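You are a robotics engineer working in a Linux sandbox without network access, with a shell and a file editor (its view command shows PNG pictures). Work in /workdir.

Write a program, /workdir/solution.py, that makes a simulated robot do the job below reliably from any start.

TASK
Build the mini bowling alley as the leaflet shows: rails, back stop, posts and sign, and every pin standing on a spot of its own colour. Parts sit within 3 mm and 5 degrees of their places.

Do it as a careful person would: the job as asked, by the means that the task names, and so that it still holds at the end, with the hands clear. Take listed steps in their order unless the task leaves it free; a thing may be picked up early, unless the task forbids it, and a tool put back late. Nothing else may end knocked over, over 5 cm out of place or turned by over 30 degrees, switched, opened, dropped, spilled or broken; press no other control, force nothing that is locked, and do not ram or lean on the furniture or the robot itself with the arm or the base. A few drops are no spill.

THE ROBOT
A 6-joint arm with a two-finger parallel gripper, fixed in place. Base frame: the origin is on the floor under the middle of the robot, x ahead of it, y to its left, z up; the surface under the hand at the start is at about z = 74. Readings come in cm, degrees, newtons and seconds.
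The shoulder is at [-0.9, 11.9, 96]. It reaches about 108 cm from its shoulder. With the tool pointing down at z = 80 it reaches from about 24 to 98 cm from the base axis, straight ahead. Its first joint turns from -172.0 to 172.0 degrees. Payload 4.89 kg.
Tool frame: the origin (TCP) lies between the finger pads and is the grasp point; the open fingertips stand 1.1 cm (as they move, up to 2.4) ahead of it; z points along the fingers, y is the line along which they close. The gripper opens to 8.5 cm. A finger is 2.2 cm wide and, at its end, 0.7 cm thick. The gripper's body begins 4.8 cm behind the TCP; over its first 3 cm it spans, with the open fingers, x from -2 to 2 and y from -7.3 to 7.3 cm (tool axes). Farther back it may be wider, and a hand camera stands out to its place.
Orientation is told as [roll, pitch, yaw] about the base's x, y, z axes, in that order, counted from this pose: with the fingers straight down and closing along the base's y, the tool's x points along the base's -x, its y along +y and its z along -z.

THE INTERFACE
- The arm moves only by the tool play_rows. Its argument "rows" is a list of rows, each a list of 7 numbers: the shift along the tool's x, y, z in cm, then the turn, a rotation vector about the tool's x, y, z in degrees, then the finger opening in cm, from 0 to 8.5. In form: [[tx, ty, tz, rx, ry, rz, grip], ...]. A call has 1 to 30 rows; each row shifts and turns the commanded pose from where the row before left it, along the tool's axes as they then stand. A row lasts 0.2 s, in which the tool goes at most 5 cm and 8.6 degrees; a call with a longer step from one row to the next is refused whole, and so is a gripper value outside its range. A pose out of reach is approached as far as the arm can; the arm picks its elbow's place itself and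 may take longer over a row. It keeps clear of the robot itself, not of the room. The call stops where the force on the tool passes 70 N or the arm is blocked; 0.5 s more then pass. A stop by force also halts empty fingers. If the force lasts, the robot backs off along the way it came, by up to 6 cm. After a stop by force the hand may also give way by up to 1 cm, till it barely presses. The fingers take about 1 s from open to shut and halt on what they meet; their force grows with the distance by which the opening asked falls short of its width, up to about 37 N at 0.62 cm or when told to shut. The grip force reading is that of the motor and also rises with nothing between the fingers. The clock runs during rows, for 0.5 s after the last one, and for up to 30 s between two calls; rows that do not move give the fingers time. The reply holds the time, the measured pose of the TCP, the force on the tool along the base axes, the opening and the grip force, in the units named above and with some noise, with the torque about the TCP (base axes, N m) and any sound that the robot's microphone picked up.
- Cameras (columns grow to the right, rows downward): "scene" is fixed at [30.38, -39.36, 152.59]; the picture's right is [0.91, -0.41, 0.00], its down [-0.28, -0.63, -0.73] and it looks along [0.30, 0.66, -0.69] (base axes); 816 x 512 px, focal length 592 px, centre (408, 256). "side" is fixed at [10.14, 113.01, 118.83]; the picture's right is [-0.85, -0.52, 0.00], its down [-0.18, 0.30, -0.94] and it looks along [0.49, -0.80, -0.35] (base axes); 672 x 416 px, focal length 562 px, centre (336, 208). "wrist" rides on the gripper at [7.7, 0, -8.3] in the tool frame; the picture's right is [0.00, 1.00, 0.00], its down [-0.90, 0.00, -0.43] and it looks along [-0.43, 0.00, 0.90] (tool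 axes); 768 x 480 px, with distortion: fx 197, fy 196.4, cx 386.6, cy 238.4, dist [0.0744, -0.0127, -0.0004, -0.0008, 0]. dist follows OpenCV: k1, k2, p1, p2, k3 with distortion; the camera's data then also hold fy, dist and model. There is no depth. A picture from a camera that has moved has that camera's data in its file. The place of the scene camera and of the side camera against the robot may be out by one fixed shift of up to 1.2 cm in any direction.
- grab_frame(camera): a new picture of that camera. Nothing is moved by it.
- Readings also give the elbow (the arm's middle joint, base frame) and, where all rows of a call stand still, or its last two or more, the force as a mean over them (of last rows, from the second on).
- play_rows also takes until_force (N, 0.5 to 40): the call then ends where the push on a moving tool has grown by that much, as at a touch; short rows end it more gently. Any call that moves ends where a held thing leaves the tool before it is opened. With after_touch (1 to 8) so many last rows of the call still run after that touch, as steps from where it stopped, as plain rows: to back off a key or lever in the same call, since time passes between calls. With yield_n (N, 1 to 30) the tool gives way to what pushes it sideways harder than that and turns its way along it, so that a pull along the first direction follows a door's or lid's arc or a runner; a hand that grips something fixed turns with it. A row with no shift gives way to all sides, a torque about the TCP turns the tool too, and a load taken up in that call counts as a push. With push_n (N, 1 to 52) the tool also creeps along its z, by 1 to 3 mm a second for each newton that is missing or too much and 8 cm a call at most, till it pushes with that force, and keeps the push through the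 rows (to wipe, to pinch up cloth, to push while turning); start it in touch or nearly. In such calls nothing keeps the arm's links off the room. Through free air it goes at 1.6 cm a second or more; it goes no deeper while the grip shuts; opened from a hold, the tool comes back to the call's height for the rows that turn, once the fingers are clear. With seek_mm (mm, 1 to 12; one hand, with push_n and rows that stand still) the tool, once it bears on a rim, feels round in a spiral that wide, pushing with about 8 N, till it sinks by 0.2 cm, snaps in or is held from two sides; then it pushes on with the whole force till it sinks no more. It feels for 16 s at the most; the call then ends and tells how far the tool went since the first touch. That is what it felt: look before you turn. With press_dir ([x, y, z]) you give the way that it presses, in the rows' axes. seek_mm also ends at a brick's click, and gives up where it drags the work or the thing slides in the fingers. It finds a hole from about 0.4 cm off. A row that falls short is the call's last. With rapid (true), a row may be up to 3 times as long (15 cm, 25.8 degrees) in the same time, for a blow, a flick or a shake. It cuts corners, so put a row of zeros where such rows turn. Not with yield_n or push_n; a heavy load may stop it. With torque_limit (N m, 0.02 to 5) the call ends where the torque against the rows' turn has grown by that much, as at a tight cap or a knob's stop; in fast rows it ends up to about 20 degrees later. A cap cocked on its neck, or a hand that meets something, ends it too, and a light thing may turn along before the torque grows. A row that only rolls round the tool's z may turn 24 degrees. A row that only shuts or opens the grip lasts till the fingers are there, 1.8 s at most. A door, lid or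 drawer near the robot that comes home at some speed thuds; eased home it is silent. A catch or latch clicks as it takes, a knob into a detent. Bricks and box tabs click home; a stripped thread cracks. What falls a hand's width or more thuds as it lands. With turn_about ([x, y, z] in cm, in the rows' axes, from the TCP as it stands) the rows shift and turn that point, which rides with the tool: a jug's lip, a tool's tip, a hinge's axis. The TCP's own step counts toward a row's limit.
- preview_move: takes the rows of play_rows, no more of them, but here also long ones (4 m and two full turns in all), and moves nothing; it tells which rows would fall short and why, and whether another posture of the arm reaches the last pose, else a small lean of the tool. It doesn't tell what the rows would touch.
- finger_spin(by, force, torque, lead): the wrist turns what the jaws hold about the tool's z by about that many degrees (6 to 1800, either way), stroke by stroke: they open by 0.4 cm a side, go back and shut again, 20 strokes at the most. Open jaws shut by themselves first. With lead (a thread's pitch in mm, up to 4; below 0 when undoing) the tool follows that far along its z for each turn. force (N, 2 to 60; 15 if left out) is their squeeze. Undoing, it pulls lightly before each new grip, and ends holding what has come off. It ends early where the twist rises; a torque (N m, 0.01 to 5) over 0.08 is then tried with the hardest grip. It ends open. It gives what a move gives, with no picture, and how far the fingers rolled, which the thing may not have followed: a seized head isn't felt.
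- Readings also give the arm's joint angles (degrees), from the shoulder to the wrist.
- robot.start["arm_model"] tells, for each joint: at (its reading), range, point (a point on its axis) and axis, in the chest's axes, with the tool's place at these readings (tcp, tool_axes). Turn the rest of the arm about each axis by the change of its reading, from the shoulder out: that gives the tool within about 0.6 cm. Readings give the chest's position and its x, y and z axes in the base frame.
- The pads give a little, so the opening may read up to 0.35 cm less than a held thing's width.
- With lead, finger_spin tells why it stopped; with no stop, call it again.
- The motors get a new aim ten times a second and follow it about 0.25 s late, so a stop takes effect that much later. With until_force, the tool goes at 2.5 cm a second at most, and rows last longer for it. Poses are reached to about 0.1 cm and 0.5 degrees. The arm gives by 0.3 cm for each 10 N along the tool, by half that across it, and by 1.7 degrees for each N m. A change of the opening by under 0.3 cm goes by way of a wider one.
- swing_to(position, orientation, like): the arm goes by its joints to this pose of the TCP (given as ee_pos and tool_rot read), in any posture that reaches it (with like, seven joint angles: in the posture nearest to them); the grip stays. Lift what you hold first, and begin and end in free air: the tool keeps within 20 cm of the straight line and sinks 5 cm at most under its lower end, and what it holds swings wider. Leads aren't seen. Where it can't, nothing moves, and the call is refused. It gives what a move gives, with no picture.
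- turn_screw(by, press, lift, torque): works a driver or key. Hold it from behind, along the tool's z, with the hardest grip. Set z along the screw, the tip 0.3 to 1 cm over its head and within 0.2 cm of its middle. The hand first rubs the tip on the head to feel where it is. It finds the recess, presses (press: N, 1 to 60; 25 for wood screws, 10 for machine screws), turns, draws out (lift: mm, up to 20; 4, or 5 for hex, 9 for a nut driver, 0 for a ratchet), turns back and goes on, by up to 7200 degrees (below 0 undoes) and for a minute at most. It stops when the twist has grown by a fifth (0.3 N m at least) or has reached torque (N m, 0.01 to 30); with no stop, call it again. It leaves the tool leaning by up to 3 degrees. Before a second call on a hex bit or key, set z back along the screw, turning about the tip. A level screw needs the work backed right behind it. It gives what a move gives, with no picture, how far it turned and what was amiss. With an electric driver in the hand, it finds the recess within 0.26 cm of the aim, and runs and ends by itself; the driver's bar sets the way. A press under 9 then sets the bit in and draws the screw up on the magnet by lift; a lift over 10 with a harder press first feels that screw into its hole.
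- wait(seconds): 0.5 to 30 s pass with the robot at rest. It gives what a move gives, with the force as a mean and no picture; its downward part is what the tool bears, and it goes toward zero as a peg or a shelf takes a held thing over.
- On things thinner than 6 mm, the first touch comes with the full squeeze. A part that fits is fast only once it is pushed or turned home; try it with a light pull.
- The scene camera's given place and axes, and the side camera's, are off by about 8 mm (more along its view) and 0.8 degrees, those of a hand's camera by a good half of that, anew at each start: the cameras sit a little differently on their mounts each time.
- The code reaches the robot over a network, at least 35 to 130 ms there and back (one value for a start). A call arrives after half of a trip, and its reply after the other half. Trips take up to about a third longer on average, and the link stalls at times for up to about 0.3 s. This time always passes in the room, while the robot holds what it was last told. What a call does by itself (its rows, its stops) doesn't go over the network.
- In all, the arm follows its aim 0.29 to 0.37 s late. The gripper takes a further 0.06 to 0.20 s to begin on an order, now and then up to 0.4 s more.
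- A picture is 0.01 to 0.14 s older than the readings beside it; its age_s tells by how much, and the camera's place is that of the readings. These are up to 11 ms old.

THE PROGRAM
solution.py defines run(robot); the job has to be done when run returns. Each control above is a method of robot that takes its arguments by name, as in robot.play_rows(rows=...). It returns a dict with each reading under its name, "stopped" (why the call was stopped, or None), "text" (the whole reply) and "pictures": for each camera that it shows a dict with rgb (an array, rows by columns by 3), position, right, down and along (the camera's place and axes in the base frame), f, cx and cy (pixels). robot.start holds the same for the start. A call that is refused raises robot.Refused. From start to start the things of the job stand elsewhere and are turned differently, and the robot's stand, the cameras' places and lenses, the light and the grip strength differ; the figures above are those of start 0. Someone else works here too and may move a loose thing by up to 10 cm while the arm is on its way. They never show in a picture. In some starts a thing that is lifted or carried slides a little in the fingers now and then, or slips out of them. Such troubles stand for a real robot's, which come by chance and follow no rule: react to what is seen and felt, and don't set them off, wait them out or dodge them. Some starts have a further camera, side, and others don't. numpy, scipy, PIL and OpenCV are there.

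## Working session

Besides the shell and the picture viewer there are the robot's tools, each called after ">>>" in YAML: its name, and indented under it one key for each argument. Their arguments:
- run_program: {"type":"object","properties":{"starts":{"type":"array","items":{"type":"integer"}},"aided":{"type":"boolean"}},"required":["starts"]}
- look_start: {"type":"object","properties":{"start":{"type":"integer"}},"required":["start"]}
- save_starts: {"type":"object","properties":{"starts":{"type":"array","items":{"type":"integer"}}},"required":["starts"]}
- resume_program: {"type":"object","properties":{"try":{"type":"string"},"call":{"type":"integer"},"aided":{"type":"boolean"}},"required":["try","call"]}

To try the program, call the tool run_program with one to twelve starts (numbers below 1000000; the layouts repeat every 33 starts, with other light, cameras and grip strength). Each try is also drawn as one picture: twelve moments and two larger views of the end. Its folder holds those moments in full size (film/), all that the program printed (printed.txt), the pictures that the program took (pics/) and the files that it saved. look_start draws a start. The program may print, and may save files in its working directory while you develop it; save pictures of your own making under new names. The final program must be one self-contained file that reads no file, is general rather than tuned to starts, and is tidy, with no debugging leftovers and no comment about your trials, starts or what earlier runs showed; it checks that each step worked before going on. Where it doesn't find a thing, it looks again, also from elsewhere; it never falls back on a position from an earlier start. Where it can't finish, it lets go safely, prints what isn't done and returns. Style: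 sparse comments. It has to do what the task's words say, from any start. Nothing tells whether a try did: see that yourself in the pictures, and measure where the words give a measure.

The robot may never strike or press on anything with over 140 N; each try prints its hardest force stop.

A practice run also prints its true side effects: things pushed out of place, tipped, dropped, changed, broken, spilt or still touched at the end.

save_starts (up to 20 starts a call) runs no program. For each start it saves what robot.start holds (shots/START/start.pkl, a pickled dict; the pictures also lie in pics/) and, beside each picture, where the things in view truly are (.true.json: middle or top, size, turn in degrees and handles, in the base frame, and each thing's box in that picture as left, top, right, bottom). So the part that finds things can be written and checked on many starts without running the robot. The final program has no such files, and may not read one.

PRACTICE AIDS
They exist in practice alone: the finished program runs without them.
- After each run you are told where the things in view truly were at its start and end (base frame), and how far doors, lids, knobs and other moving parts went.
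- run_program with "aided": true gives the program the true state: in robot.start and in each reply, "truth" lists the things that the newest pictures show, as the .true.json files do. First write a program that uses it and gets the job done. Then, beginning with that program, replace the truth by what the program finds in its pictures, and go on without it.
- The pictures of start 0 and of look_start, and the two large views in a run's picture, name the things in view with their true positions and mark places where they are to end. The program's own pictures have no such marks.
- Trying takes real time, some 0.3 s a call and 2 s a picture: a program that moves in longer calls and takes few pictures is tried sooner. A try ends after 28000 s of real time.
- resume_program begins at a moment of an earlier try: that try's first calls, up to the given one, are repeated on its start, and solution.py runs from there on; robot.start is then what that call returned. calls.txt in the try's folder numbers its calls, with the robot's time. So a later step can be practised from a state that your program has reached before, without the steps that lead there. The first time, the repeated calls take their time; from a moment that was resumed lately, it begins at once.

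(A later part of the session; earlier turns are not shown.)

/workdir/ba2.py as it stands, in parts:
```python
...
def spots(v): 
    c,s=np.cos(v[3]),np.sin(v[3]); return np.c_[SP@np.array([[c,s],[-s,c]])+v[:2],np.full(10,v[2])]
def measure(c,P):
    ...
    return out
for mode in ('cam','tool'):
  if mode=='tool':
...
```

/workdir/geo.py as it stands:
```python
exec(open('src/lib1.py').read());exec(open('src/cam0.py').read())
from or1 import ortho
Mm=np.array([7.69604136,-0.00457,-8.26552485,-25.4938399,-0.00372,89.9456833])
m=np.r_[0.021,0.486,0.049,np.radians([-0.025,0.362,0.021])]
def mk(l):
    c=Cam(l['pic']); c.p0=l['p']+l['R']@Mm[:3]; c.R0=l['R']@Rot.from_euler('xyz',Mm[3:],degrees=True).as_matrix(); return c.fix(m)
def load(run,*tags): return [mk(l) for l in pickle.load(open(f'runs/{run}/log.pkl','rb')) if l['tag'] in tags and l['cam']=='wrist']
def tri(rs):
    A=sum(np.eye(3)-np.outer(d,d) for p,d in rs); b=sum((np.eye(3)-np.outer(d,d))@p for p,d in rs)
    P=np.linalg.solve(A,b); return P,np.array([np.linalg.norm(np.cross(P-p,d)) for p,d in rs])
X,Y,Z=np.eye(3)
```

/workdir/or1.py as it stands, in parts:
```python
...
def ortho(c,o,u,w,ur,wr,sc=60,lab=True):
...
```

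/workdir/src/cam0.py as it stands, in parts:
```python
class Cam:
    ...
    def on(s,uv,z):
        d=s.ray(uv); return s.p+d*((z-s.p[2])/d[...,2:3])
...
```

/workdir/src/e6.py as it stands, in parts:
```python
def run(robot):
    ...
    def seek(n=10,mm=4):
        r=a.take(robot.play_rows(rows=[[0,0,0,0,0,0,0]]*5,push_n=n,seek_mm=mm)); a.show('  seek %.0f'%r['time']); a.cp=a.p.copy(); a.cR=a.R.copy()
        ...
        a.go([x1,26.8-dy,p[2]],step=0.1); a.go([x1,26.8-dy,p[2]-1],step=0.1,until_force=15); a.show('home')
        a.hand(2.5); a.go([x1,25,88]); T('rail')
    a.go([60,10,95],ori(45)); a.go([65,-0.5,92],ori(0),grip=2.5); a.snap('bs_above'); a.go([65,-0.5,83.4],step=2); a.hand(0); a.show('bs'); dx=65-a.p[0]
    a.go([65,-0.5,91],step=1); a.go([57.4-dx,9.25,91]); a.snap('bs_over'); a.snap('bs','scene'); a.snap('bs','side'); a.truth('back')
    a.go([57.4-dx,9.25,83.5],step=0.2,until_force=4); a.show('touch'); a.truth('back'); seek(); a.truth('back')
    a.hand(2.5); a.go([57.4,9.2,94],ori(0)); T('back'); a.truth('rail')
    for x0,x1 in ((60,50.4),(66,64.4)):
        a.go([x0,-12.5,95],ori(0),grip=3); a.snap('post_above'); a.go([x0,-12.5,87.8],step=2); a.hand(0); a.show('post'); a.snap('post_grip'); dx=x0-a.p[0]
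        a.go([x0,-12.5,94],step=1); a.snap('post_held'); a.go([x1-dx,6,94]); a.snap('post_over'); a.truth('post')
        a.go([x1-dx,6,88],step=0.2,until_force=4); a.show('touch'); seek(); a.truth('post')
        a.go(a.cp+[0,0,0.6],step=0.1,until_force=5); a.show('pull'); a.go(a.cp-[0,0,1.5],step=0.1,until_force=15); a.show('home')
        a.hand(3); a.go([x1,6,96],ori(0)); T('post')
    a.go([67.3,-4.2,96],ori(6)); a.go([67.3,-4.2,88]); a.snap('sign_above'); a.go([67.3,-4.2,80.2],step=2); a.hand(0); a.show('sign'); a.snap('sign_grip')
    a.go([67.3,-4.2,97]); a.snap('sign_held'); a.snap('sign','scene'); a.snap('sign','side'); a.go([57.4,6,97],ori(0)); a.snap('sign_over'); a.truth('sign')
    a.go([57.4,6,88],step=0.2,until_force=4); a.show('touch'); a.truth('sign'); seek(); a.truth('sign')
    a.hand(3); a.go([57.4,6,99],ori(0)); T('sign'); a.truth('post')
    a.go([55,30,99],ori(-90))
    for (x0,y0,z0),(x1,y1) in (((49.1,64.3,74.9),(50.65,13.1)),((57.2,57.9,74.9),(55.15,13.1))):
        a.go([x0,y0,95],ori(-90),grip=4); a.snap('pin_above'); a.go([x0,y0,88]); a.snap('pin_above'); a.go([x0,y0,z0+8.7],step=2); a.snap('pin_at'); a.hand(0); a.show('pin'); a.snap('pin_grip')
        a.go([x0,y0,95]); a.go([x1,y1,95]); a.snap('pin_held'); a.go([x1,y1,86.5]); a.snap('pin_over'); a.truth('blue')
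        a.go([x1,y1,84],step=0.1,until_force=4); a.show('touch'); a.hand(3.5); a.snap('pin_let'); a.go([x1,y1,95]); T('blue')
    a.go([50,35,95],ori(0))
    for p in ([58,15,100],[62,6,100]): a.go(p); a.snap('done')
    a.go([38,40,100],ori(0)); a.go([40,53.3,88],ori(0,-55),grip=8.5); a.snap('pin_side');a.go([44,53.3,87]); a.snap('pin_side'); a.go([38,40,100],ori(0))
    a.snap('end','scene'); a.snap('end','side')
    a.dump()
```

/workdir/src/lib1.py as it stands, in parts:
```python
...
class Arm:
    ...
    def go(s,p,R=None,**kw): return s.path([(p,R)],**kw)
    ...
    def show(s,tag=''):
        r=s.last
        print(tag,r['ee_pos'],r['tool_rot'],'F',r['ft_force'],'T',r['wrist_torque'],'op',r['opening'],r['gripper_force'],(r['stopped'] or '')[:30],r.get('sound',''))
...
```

>>> resume_program:
  try: "009_start0"
  call: 55
  aided: true

```text
start 0: the program ran to its end; ended at 210 s after 33 calls; force stops 0; side effects: bl post0 is still touched; picture: runs/011_start0/film.png
truly, at the start (base frame, cm): side rail middle [71.8, 26.0, 78.2], turned -90.0 degrees; side rail middle [76.0, 26.0, 78.2], turned -90.0 degrees; back stop middle [65.0, -0.5, 79.3], turned 0.0 degrees; dowel post middle [60.0, -12.5, 81.6], turned -90.0 degrees; dowel post middle [66.0, -12.5, 81.6], turned -90.0 degrees; strike sign middle [67.3, -4.2, 77.6], turned 6.0 degrees; red bottle pin middle [48.0, 53.3, 79.1], turned -6.0 degrees; yellow bottle pin middle [62.5, 74.8, 78.2], turned -15.0 degrees; yellow bottle pin middle [55.8, 65.5, 79.1], turned -90.0 degrees; green bottle pin middle [60.5, 52.5, 79.1], turned 59.0 degrees; green bottle pin middle [74.0, 54.4, 79.1], turned 80.0 degrees; green bottle pin middle [85.1, 59.3, 78.2], turned 179.0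 degrees; blue bottle pin middle [41.3, 69.2, 78.2], turned -18.0 degrees; blue bottle pin middle [49.1, 64.3, 79.1], turned 152.0 degrees; blue bottle pin middle [84.1, 54.1, 78.2], turned 52.0 degrees; blue bottle pin middle [57.2, 57.9, 79.1], turned -145.0 degrees
truly, at the end (base frame, cm): side rail middle [47.3, 26.8, 78.4], turned -90.0 degrees; side rail middle [67.0, 26.7, 78.4], turned -90.0 degrees; back stop middle [57.0, 9.1, 80.4], turned 0.0 degrees; dowel post middle [50.0, 6.0, 86.0], turned -89.0 degrees; dowel post middle [66.0, -12.5, 81.6], turned -90.0 degrees; strike sign middle [67.3, -4.2, 77.6], turned 6.0 degrees; red bottle pin middle [48.0, 53.3, 79.1], turned -6.0 degrees; yellow bottle pin middle [62.5, 74.8, 78.2], turned -15.0 degrees; yellow bottle pin middle [55.8, 65.5, 79.1], turned -90.0 degrees; green bottle pin middle [60.5, 52.5, 79.1], turned 59.0 degrees; green bottle pin middle [74.0, 54.4, 79.1], turned 80.0 degrees; green bottle pin middle [85.1, 59.3, 78.2], turned 179.0 degrees; blue bottle pin middle [41.3, 69.2, 78.2], turned -18.0 degrees; blue bottle pin middle [49.1, 64.3, 79.1], turned 152.0 degrees; blue bottle pin middle [84.1, 54.1, 78.2], turned 52.0 degrees; blue bottle pin middle [57.2, 57.9, 79.1], turned -145.0 degrees
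row 15: the force o 
   truth [([50.1, 6.0, 83.1], -90.0, 1, [76.3, 89.8]), ([66.0, -12.5, 81.6], -90.0, 0, [74.9, 88.4])]
out [50.06, 6.04, 92.36] [-0.2, 0.1, -0.3] F [0.6, 0.4, 0.1] T [0.02, -0.01, -0.01] op 1.01 36.9  
touch [50.27, 6.06, 89.96] [-0.1, 0.3, 0.2] F [-1.6, 0.6, 0.3] T [0.08, 0.11, 0.0] op 1.01 37.3  
   truth [([50.2, 6.0, 83.8], -89.0, 1, [77.0, 90.6]), ([66.0, -12.5, 81.6], -90.0, 0, [74.9, 88.4])]
deeper [50.3, 6.03, 89.19] [-0.1, 0.0, 0.2] F [0.5, 0.7, 1.0] T [0.05, -0.04, -0.02] op 1.01 36.7 stopped in row 15: the force o 
   truth [([50.2, 6.0, 83.1], -89.0, 2, [76.3, 89.8]), ([66.0, -12.5, 81.6], -90.0, 0, [74.9, 88.4])]
out [50.35, 5.98, 92.37] [0.0, 0.3, 0.2] F [-0.3, 0.3, 0.6] T [0.01, 0.05, 0.01] op 1.01 36.8  
touch [50.26, 5.96, 89.93] [0.3, 0.3, -0.3] F [-0.8, 1.1, 0.5] T [0.1, 0.1, 0.0] op 1.01 37.1  
   truth [([50.2, 6.0, 83.8], -90.0, 1, [77.0, 90.6]), ([66.0, -12.5, 81.6], -90.0, 0, [74.9, 88.4])]
deeper [50.3, 5.91, 89.19] [0.4, 0.1, -0.3] F [-0.6, 0.5, 1.8] T [0.1, -0.02, -0.02] op 1.01 37.0 stopped in row 15: the force o 
   truth [([50.2, 6.0, 83.1], -90.0, 2, [76.3, 89.8]), ([66.0, -12.5, 81.6], -90.0, 0, [74.9, 88.4])]
out [50.24, 5.91, 92.38] [0.2, 0.1, -0.3] F [0.1, -0.9, -0.6] T [-0.03, -0.03, 0.0] op 1.01 37.2  
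touch [50.34, 6.08, 89.98] [-0.2, 0.2, 0.2] F [-1.2, 0.5, 0.3] T [0.04, 0.12, 0.03] op 1.01 36.9  
   truth [([50.3, 6.0, 83.9], -89.0, 2, [77.1, 90.6]), ([66.0, -12.5, 81.6], -90.0, 0, [74.9, 88.4])]
deeper [50.39, 6.06, 89.2] [-0.2, -0.1, 0.2] F [-1.3, 0.7, 1.6] T [0.03, 0.03, 0.0] op 1.01 36.6 stopped in row 15: the force o 
   truth [([50.3, 6.1, 83.1], -89.0, 2, [76.3, 89.8]), ([66.0, -12.5, 81.6], -90.0, 0, [74.9, 88.4])]
out [50.3, 6.09, 92.4] [-0.3, 0.0, 0.2] F [-0.4, 0.2, -1.1] T [0.01, 0.0, -0.02] op 1.01 36.7  
touch [50.17, 6.11, 92.17] [0.0, 0.0, 0.2] F [1.1, -0.2, 0.5] T [-0.02, -0.04, -0.01] op 1.01 36.8 stopped in row 8: the force on 
   truth [([50.1, 6.1, 86.0], -89.0, 2, [79.3, 92.8]), ([66.0, -12.5, 81.6], -90.0, 0, [74.9, 88.4])]
touch [50.21, 5.94, 92.16] [0.0, 0.1, -0.3] F [0.6, -0.8, 0.9] T [-0.02, 0.04, 0.0] op 1.01 36.8 stopped in row 7: the force on 
   truth [([50.1, 6.0, 86.0], -90.0, 3, [79.3, 92.8]), ([66.0, -12.5, 81.6], -90.0, 0, [74.9, 88.4])]
touch [50.07, 6.02, 92.17] [0.0, 0.0, 0.2] F [0.3, 0.1, 0.7] T [-0.03, 0.0, 0.02] op 1.01 37.2 stopped in row 7: the force on 
   truth [([50.0, 6.0, 86.0], -89.0, 3, [79.3, 92.8]), ([66.0, -12.5, 81.6], -90.0, 0, [74.9, 88.4])]
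```

```bash
cd /workdir; head -12 runs/011_start0/printed.txt | cut -c1-150
cat > src/e7.py <<'E'
def run(robot):
    a=Arm(robot); a.grip=0; a.show('begin')
    for z in (79.6,80,80.5,81,82,83,84):
        a.go([71.8,25,z],step=0.3); a.show('%.1f'%a.last['time']); print(a.last['truth'][0]['foot_top_z'],a.last['truth'][0]['centre'],a.last['truth'][0]['tilt'])
    for x in (60,47.6,60,47.6):
        a.go([x,25.8,84]); a.show('%.1f'%a.last['time']); print(a.last['truth'][0]['foot_top_z'],a.last['truth'][0]['centre'],a.last['truth'][0]['tilt'])
E
cat src/lib1.py src/e7.py > solution.py
```

```text
begin [50.44, 6.19, 94.07] [-0.3, -0.8, -0.3] F [0.8, 0.8, 0.5] T [-0.02, -0.03, 0.01] op 1.01 36.2  
   truth [([50.6, 6.2, 87.9], -90.0, 1, [81.2, 94.7]), ([66.0, -12.5, 81.6], -90.0, 0, [74.9, 88.4])]
touch [50.37, 5.96, 92.22] [0.1, -0.1, 0.2] F [0.1, -0.2, -0.2] T [0.04, -0.02, 0.02] op 1.01 37.0 stopped in row 3: the force on 
   truth [([50.4, 6.0, 86.1], -89.0, 0, [79.3, 92.8]), ([66.0, -12.5, 81.6], -90.0, 0, [74.9, 88.4])]
touch [50.12, 6.05, 89.81] [-0.1, 0.1, 0.2] F [0.1, 0.7, -0.3] T [0.08, 0.0, -0.01] op 1.01 37.1  
   truth [([50.1, 6.1, 83.7], -89.0, 1, [76.9, 90.4]), ([66.0, -12.5, 81.6], -90.0, 0, [74.9, 88.4])]
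deeper [50.28, 6.07, 89.21] [-0.1, 0.0, 0.2] F [-0.1, 0.7, 1.3] T [0.05, 0.03, -0.01] op 1.01 36.7 stopped in row 14: the force o 
   truth [([50.2, 6.1, 83.1], -89.0, 2, [76.3, 89.8]), ([66.0, -12.5, 81.6], -90.0, 0, [74.9, 88.4])]
out [50.23, 6.01, 92.29] [-0.2, 0.1, 0.2] F [0.7, -0.6, -1.1] T [0.02, -0.02, -0.01] op 1.01 36.8  
touch [50.1, 5.97, 90.0] [0.2, 0.0, -0.3] F [0.3, 2.9, 0.6] T [0.16, 0.03, -0.02] op 1.01 36.5  
   truth [([50.2, 6.0, 83.9], -90.0, 1, [77.1, 90.6]), ([66.0, -12.5, 81.6], -90.0, 0, [74.9, 88.4])]
deeper [50.12, 6.02, 89.21] [-0.1, -0.1, -0.3] F [0.7, 0.7, 1.2] T [0.02, -0.09, 0.02] op 1.01 36.5 stopped in row 15: the force o 
```

>>> resume_program:
  try: "009_start0"
  call: 3
  aided: true

```text
start 0: the program ran to its end; ended at 23 s after 11 calls; force stops 0; side effects: bl rail0 is still touched; picture: runs/012_start0/film.png
truly, at the start (base frame, cm): side rail middle [71.8, 26.0, 78.2], turned -90.0 degrees; side rail middle [76.0, 26.0, 78.2], turned -90.0 degrees; back stop middle [65.0, -0.5, 79.3], turned 0.0 degrees; dowel post middle [60.0, -12.5, 81.6], turned -90.0 degrees; dowel post middle [66.0, -12.5, 81.6], turned -90.0 degrees; strike sign middle [67.3, -4.2, 77.6], turned 6.0 degrees; red bottle pin middle [48.0, 53.3, 79.1], turned -6.0 degrees; yellow bottle pin middle [62.5, 74.8, 78.2], turned -15.0 degrees; yellow bottle pin middle [55.8, 65.5, 79.1], turned -90.0 degrees; green bottle pin middle [60.5, 52.5, 79.1], turned 59.0 degrees; green bottle pin middle [74.0, 54.4, 79.1], turned 80.0 degrees; green bottle pin middle [85.1, 59.3, 78.2], turned 179.0 degrees; blue bottle pin middle [41.3, 69.2, 78.2], turned -18.0 degrees; blue bottle pin middle [49.1, 64.3, 79.1], turned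 152.0 degrees; blue bottle pin middle [84.1, 54.1, 78.2], turned 52.0 degrees; blue bottle pin middle [57.2, 57.9, 79.1], turned -145.0 degrees
truly, at the end (base frame, cm): side rail middle [47.5, 26.7, 83.0], turned -90.0 degrees; side rail middle [76.0, 26.0, 78.2], turned -90.0 degrees; back stop middle [65.0, -0.5, 79.3], turned 0.0 degrees; dowel post middle [60.0, -12.5, 81.6], turned -90.0 degrees; dowel post middle [66.0, -12.5, 81.6], turned -90.0 degrees; strike sign middle [67.3, -4.2, 77.6], turned 6.0 degrees; red bottle pin middle [48.0, 53.3, 79.1], turned -6.0 degrees; yellow bottle pin middle [62.5, 74.8, 78.2], turned -15.0 degrees; yellow bottle pin middle [55.8, 65.5, 79.1], turned -90.0 degrees; green bottle pin middle [60.5, 52.5, 79.1], turned 59.0 degrees; green bottle pin middle [74.0, 54.4, 79.1], turned 80.0 degrees; green bottle pin middle [85.1, 59.3, 78.2], turned 179.0 degrees; blue bottle pin middle [41.3, 69.2, 78.2], turned -18.0 degrees; blue bottle pin middle [49.1, 64.3, 79.1], turned 152.0 degrees; blue bottle pin middle [84.1, 54.1, 78.2], turned 52.0 degrees; blue bottle pin middle [57.2, 57.9, 79.1], turned -145.0 degrees
begin [71.77, 25.15, 79.21] [-0.1, 0.2, 90.1] F [2.7, 0.8, 0.5] T [0.03, -0.1, -0.03] op 0.3 32.2  
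8.1 [71.77, 24.88, 79.57] [0.0, 0.2, 90.2] F [-0.5, 0.4, -0.1] T [0.04, -0.01, -0.02] op 0.3 6.7  
[75.2, 81.3] [71.8, 25.8, 78.2] 1
9.2 [71.78, 24.85, 80.09] [0.0, 0.2, 90.2] F [-0.6, 0.6, 0.4] T [-0.03, -0.01, -0.05] op 0.26 32.0  
[75.7, 81.8] [71.8, 25.8, 78.8] 0
10.4 [71.8, 24.88, 80.57] [0.0, 0.2, 90.2] F [0.2, -0.2, 0.5] T [0.04, 0.02, -0.02] op 0.26 32.0  
[76.2, 82.3] [71.8, 25.8, 79.3] 0
11.5 [71.87, 24.81, 81.16] [0.0, 0.2, 90.2] F [-0.4, 0.1, -0.2] T [-0.01, 0.02, 0.0] op 0.26 31.7  
[76.8, 82.9] [71.9, 25.7, 79.8] 0
13.0 [71.96, 24.78, 82.19] [0.0, 0.2, 90.2] F [-0.1, 0.2, 0.6] T [-0.01, -0.01, 0.0] op 0.26 31.7  
[77.8, 83.9] [72.0, 25.7, 80.9] 0
14.6 [71.81, 24.85, 83.22] [0.0, 0.2, 90.2] F [0.1, 0.2, 0.4] T [-0.01, 0.02, -0.02] op 0.26 31.7  
[78.9, 85.0] [71.8, 25.8, 81.9] 0
16.1 [71.9, 24.81, 84.13] [0.0, 0.2, 90.2] F [-1.0, 0.5, -0.7] T [-0.01, 0.0, 0.02] op 0.26 31.5  
[79.8, 85.9] [71.9, 25.7, 82.8] 0
17.6 [60.1, 25.87, 84.02] [-0.1, 0.3, 90.2] F [-0.1, 0.3, -0.2] T [-0.03, 0.01, 0.01] op 0.26 32.0  
[79.7, 85.7] [60.1, 26.8, 82.7] 0
19.4 [47.69, 25.63, 84.26] [-0.1, 0.2, 90.3] F [-0.1, 0.1, 1.1] T [0.01, -0.05, 0.05] op 0.26 31.6  
[79.9, 86.0] [47.7, 26.6, 83.0] 0
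21.1 [59.87, 25.79, 84.32] [0.0, 0.2, 90.2] F [0.5, -0.2, -0.3] T [0.01, -0.02, 0.01] op 0.26 31.9  
[80.0, 86.1] [59.9, 26.7, 83.0] 0
22.8 [47.48, 25.71, 84.27] [0.0, 0.3, 90.3] F [-0.5, 0.1, -0.9] T [-0.01, 0.0, 0.0] op 0.26 31.4  
[79.9, 86.0] [47.5, 26.7, 82.9] 0
```

```bash
cd /workdir
cat > g2.py <<'E'
from geo import *
src=open('ba2.py').read()
exec(src[src.index('SP='):src.index('for mode in')])
from scipy.optimize import least_squares
for l in pickle.load(open('runs/009_start0/log.pkl','rb')):
    if l['cam']!='wrist' or l['tag'] not in('t','bs_over','post_over','sign_over','done','pin_held'): continue
    c=mk(l); v=np.array([57.4,13.1,76.3,0]); ob=[o for o in measure(c,spots(v)) if o[3]<0.03]
    if len(ob)<4: continue
    P=c.on(np.array([o[1] for o in ob]),76.3)
    r=least_squares(lambda w:(spots([w[0],w[1],76.3,w[2]])[[o[0] for o in ob]]-P).ravel(),[57.4,13.1,0])
    print(l['tag'],len(ob),r.x[:2],'%.2f'%np.degrees(r.x[2]))
E
python3 g2.py
```

```text
t 10 [57.3  12.87] -0.29
t 10 [57.35 12.91] 0.07
bs_over 9 [57.36 12.95] 0.11
t 10 [56.98 13.03] -0.57
post_over 6 [56.95 13.  ] -0.56
t 6 [57.   13.02] -0.56
post_over 10 [56.95 13.02] -0.55
t 10 [56.96 13.02] -0.52
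sign_over 10 [56.98 13.02] -0.61
t 10 [57.   13.07] -0.51
pin_held 10 [56.98 13.05] -0.64
t 9 [57.04 13.01] -0.55
pin_held 9 [57. 13.] -0.58
t 8 [57.   13.01] -0.57
done 7 [57.   13.01] -0.59
done 6 [57.   12.99] -0.56
```

```bash
cd /workdir
cat > g3.py <<'E'
from geo import *
L=pickle.load(open('runs/009_start0/log.pkl','rb'))
g=lambda t,k=0:[l for l in L if l['tag']==t and l['cam']=='wrist'][k]
gam=lambda i:(255*(i/255.)**0.45).astype(np.uint8)
r1=[]
for l in (g('pin_over'),g('pin_at'),g('pin_side')):
    c=mk(l); R=l['R']; r1.append(gam(ortho(c,l['p']+1.1*R[:,0],R[:,1],-R[:,2],(-1,8),(-3,7),sc=50)))
l=g('pin_side'); c=mk(l); print(c.p)
r1.append(ortho(c,[48,53.3,74.9],Y,Z,(-2.5,2.5),(-0.5,9.5),sc=50))
S=[l for l in pickle.load(open('runs/004_start0/log.pkl','rb')) if l['tag']=='side']
c=Cam(S[1]['pic']); print(S[1]['p'])
r1.append(gam(ortho(c,S[1]['p'],-X,Z,(-9,12),(-3,22),sc=20))[:500])
Rr=load('004_start0','rear','top'); Rl=load('005_start0','rail')
d=np.array([np.cos(np.radians(6)),np.sin(np.radians(6)),0])
l=g('post_over',1);l2=g('post_over',0)
r2=[ortho(mk(l),[67.3,-4.2,74.9],d,Z,(-9,9),(-1,7),sc=50),ortho(Rl[2],[71.65,26,75.2],Y,Z,(-10,10),(-1,7),sc=50)]
r1=np.hstack(r1);r2=np.hstack(r2);w=max(r1.shape[1],r2.shape[1])
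cv2.imwrite('v/a.png',np.vstack([np.pad(r,((0,0),(0,w-r.shape[1]),(0,0))) for r in (r1,r2)]))
E
python3 g3.py
```

```text
[28.94 53.41 86.91]
[65.11 -5.93 92.83]
```

View /workdir/v/a.png

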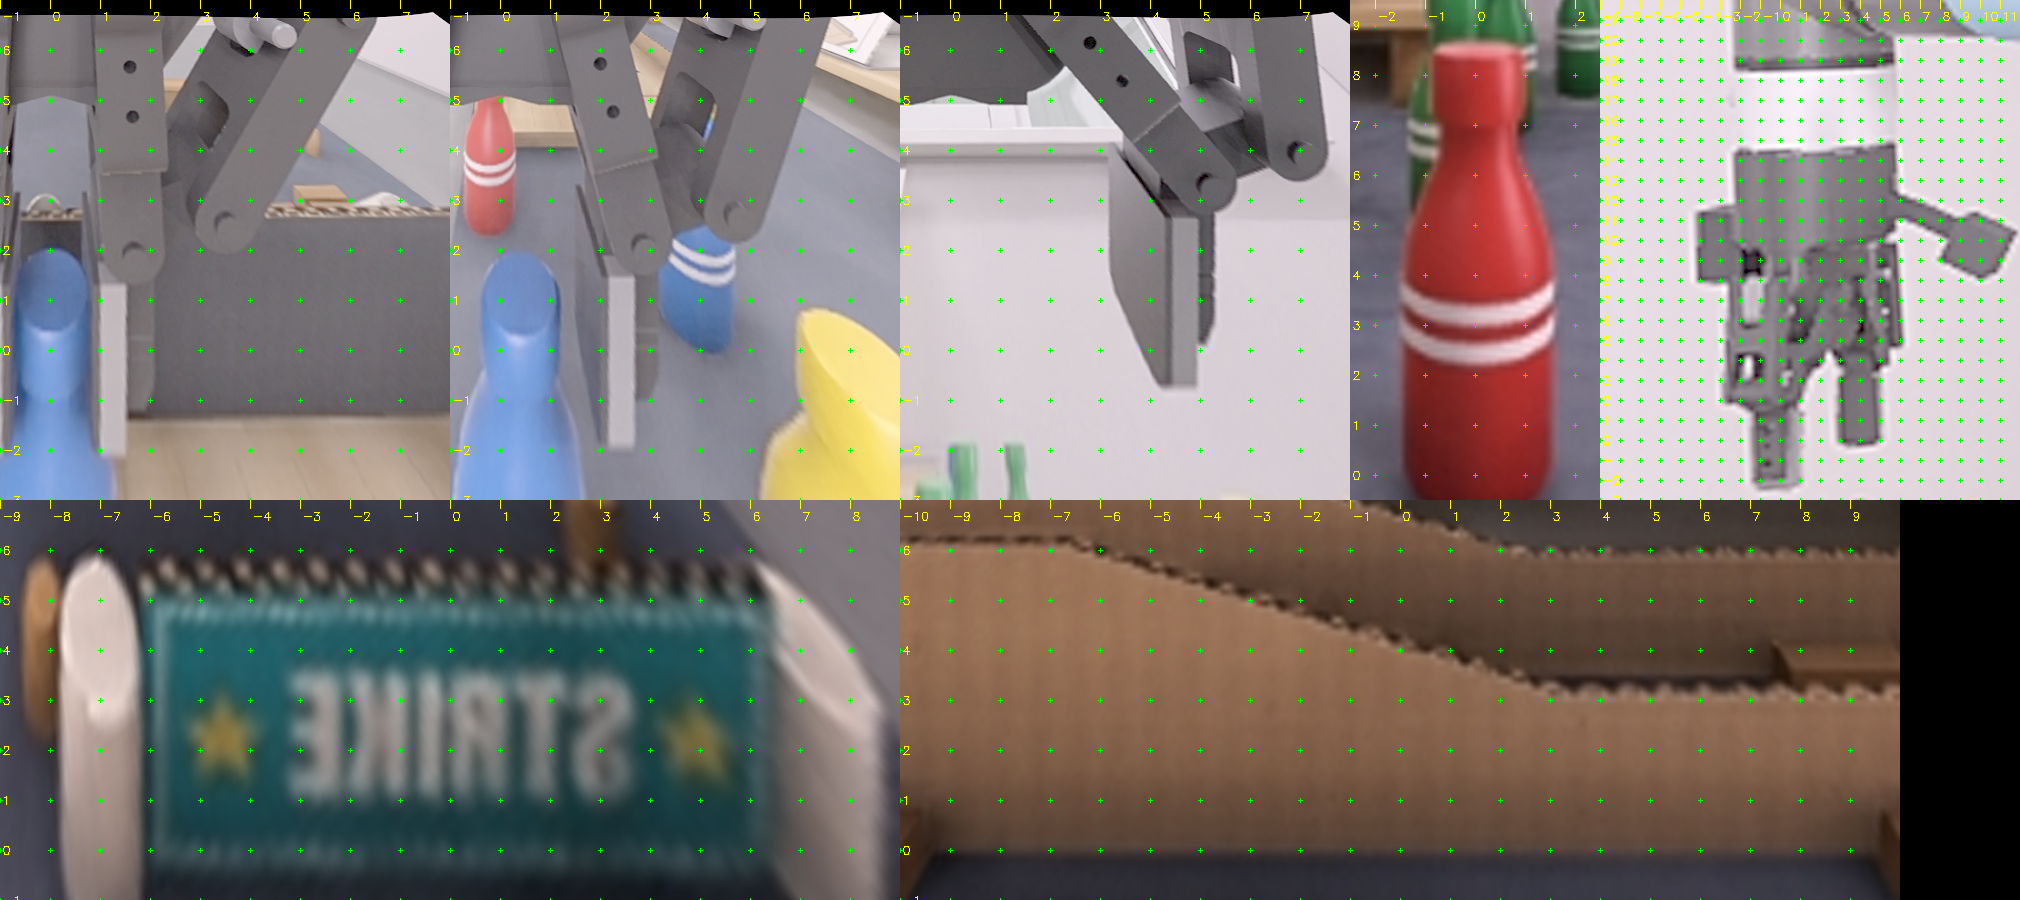

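```bash
cd /workdir && ls && ls src runs && cat src/lib1.py && cat src/cam0.py
```

```text
ba1.py
ba2.py
cal5.npy
g1.py
g2.py
g3.py
geo.py
mount4.npy
or1.py
pics
runs
shots
solution.py
src
start0
tab.py
tab2.py
tri.py
v
runs:
002_start1
004_start0
005_start0
006_start0
007_start0
008_start0
009_start0
010_start0
011_start0
012_start0

src:
cam0.py
e1.py
e2.py
e3.py
e4.py
e5.py
e6.py
e7.py
e8.py
lib0.py
lib1.py
import numpy as np, pickle, cv2
from scipy.spatial.transform import Rotation as Rot
np.set_printoptions(suppress=True,linewidth=200,precision=2)
R0=np.diag([-1.,1.,-1.])
def rpy2R(a): return Rot.from_euler('xyz',a,degrees=True).as_matrix()@R0
def ori(yaw=0,pitch=0,roll=0): return rpy2R([roll,pitch,yaw])
def rot(ax,deg): return Rot.from_rotvec(np.radians(deg)*np.array(ax,float)).as_matrix()
class Arm:
    def __init__(s,robot):
        s.r=robot; s.take(robot.start); s.grip=s.last['opening'] if s.last['opening']<8.4 else 8.5; s.log=[]; s.cp,s.cR=s.p.copy(),s.R.copy()
    def take(s,rep):
        s.last=rep; s.p=np.array(rep['ee_pos'],float); s.R=rpy2R(rep['tool_rot']); return rep
    def rows(s,way,step=3.0,turn=7.0,grip=None):
        if grip is not None: s.grip=grip
        p,R=s.cp,s.cR; rows=[]
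        for q,Q in way:
            q=np.array(q,float); Q=R if Q is None else Q
            rv=Rot.from_matrix(R.T@Q).as_rotvec()
            n=int(max(1,np.ceil(np.linalg.norm(q-p)/step),np.ceil(np.degrees(np.linalg.norm(rv))/turn)))
            for i in range(n):
                Ri=R@Rot.from_rotvec(rv*i/n).as_matrix()
                rows.append([*map(float,Ri.T@(q-p)/n),*map(float,np.degrees(rv)/n),float(s.grip)])
            p,R=q,Q
        s.cp,s.cR=p,R
        return rows
    def path(s,way,step=3.0,turn=7.0,grip=None,still=0,**kw):
        rows=s.rows(way,step,turn,grip)+[[0,0,0,0,0,0,float(s.grip)]]*still
        for i in range(0,len(rows),30):
            rep=s.take(s.r.play_rows(rows=rows[i:i+30],**kw))
            if rep['stopped']: s.cp,s.cR=s.p.copy(),s.R.copy(); break
        return rep
    def go(s,p,R=None,**kw): return s.path([(p,R)],**kw)
    def hand(s,g): return s.go(s.cp,None,grip=g)
    def show(s,tag=''):
        r=s.last
        print(tag,r['ee_pos'],r['tool_rot'],'F',r['ft_force'],'T',r['wrist_torque'],'op',r['opening'],r['gripper_force'],(r['stopped'] or '')[:30],r.get('sound',''))
    def snap(s,tag,cam='wrist'):
        rep=s.r.grab_frame(camera=cam)
        s.log.append(dict(tag=tag,cam=cam,pic=rep['pictures'][cam],p=s.p,R=s.R,op=s.last['opening'],rep={k:v for k,v in rep.items() if k!='pictures'}))
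        return rep
    def truth(s,name):
        print('   truth',[(t['centre'],t['yaw'],t['tilt'],t['foot_top_z']) for t in s.last['truth'] if name in t['name']])
    def dump(s): pickle.dump(s.log,open('log.pkl','wb'))
class Cam:
    def __init__(s,pic,mount=None):
        s.rgb=pic['rgb']; s.h,s.w=s.rgb.shape[:2]
        s.p0=np.array(pic['position'],float)
        s.R0=Rot.from_matrix(np.array([pic['right'],pic['down'],pic['along']],float).T).as_matrix()
        s.K=np.array([[pic['f'],0,pic['cx']],[0,pic.get('fy',pic['f']),pic['cy']],[0,0,1.]])
        s.dist=np.array(pic.get('dist',[0]*5),float)
        s.fix(np.zeros(6) if mount is None else mount)
    def fix(s,m):
        s.p=s.p0+s.R0@m[:3]; s.R=s.R0@Rot.from_rotvec(m[3:6]).as_matrix(); return s
    def px(s,P):
        q=(np.asarray(P,float)-s.p)@s.R
        z=np.maximum(q[...,2],1e-3); x=q[...,0]/z; y=q[...,1]/z; r2=x*x+y*y
        k1,k2,p1,p2,k3=s.dist; rc=np.minimum(r2,5.)
        g=1+rc*(k1+rc*(k2+rc*k3))
        return np.stack([(x*g+2*p1*x*y+p2*(r2+2*x*x))*s.K[0,0]+s.K[0,2],(y*g+p1*(r2+2*y*y)+2*p2*x*y)*s.K[1,1]+s.K[1,2]],-1)
    def norm(s,uv):
        uv=np.asarray(uv,float)
        n=cv2.undistortPointsIter(uv.reshape(-1,1,2),s.K,s.dist,None,None,(3,30,1e-7)).reshape(uv.shape)
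        return np.concatenate([n,np.ones(uv.shape[:-1]+(1,))],-1)
    def ray(s,uv): return s.norm(uv)@s.R.T
    def on(s,uv,z):
        d=s.ray(uv); return s.p+d*((z-s.p[2])/d[...,2:3])
    def sample(s,P,img=None):
        uv=s.px(P).astype(np.float32)
        return cv2.remap(s.rgb if img is None else img,uv[...,0],uv[...,1],cv2.INTER_CUBIC)
```

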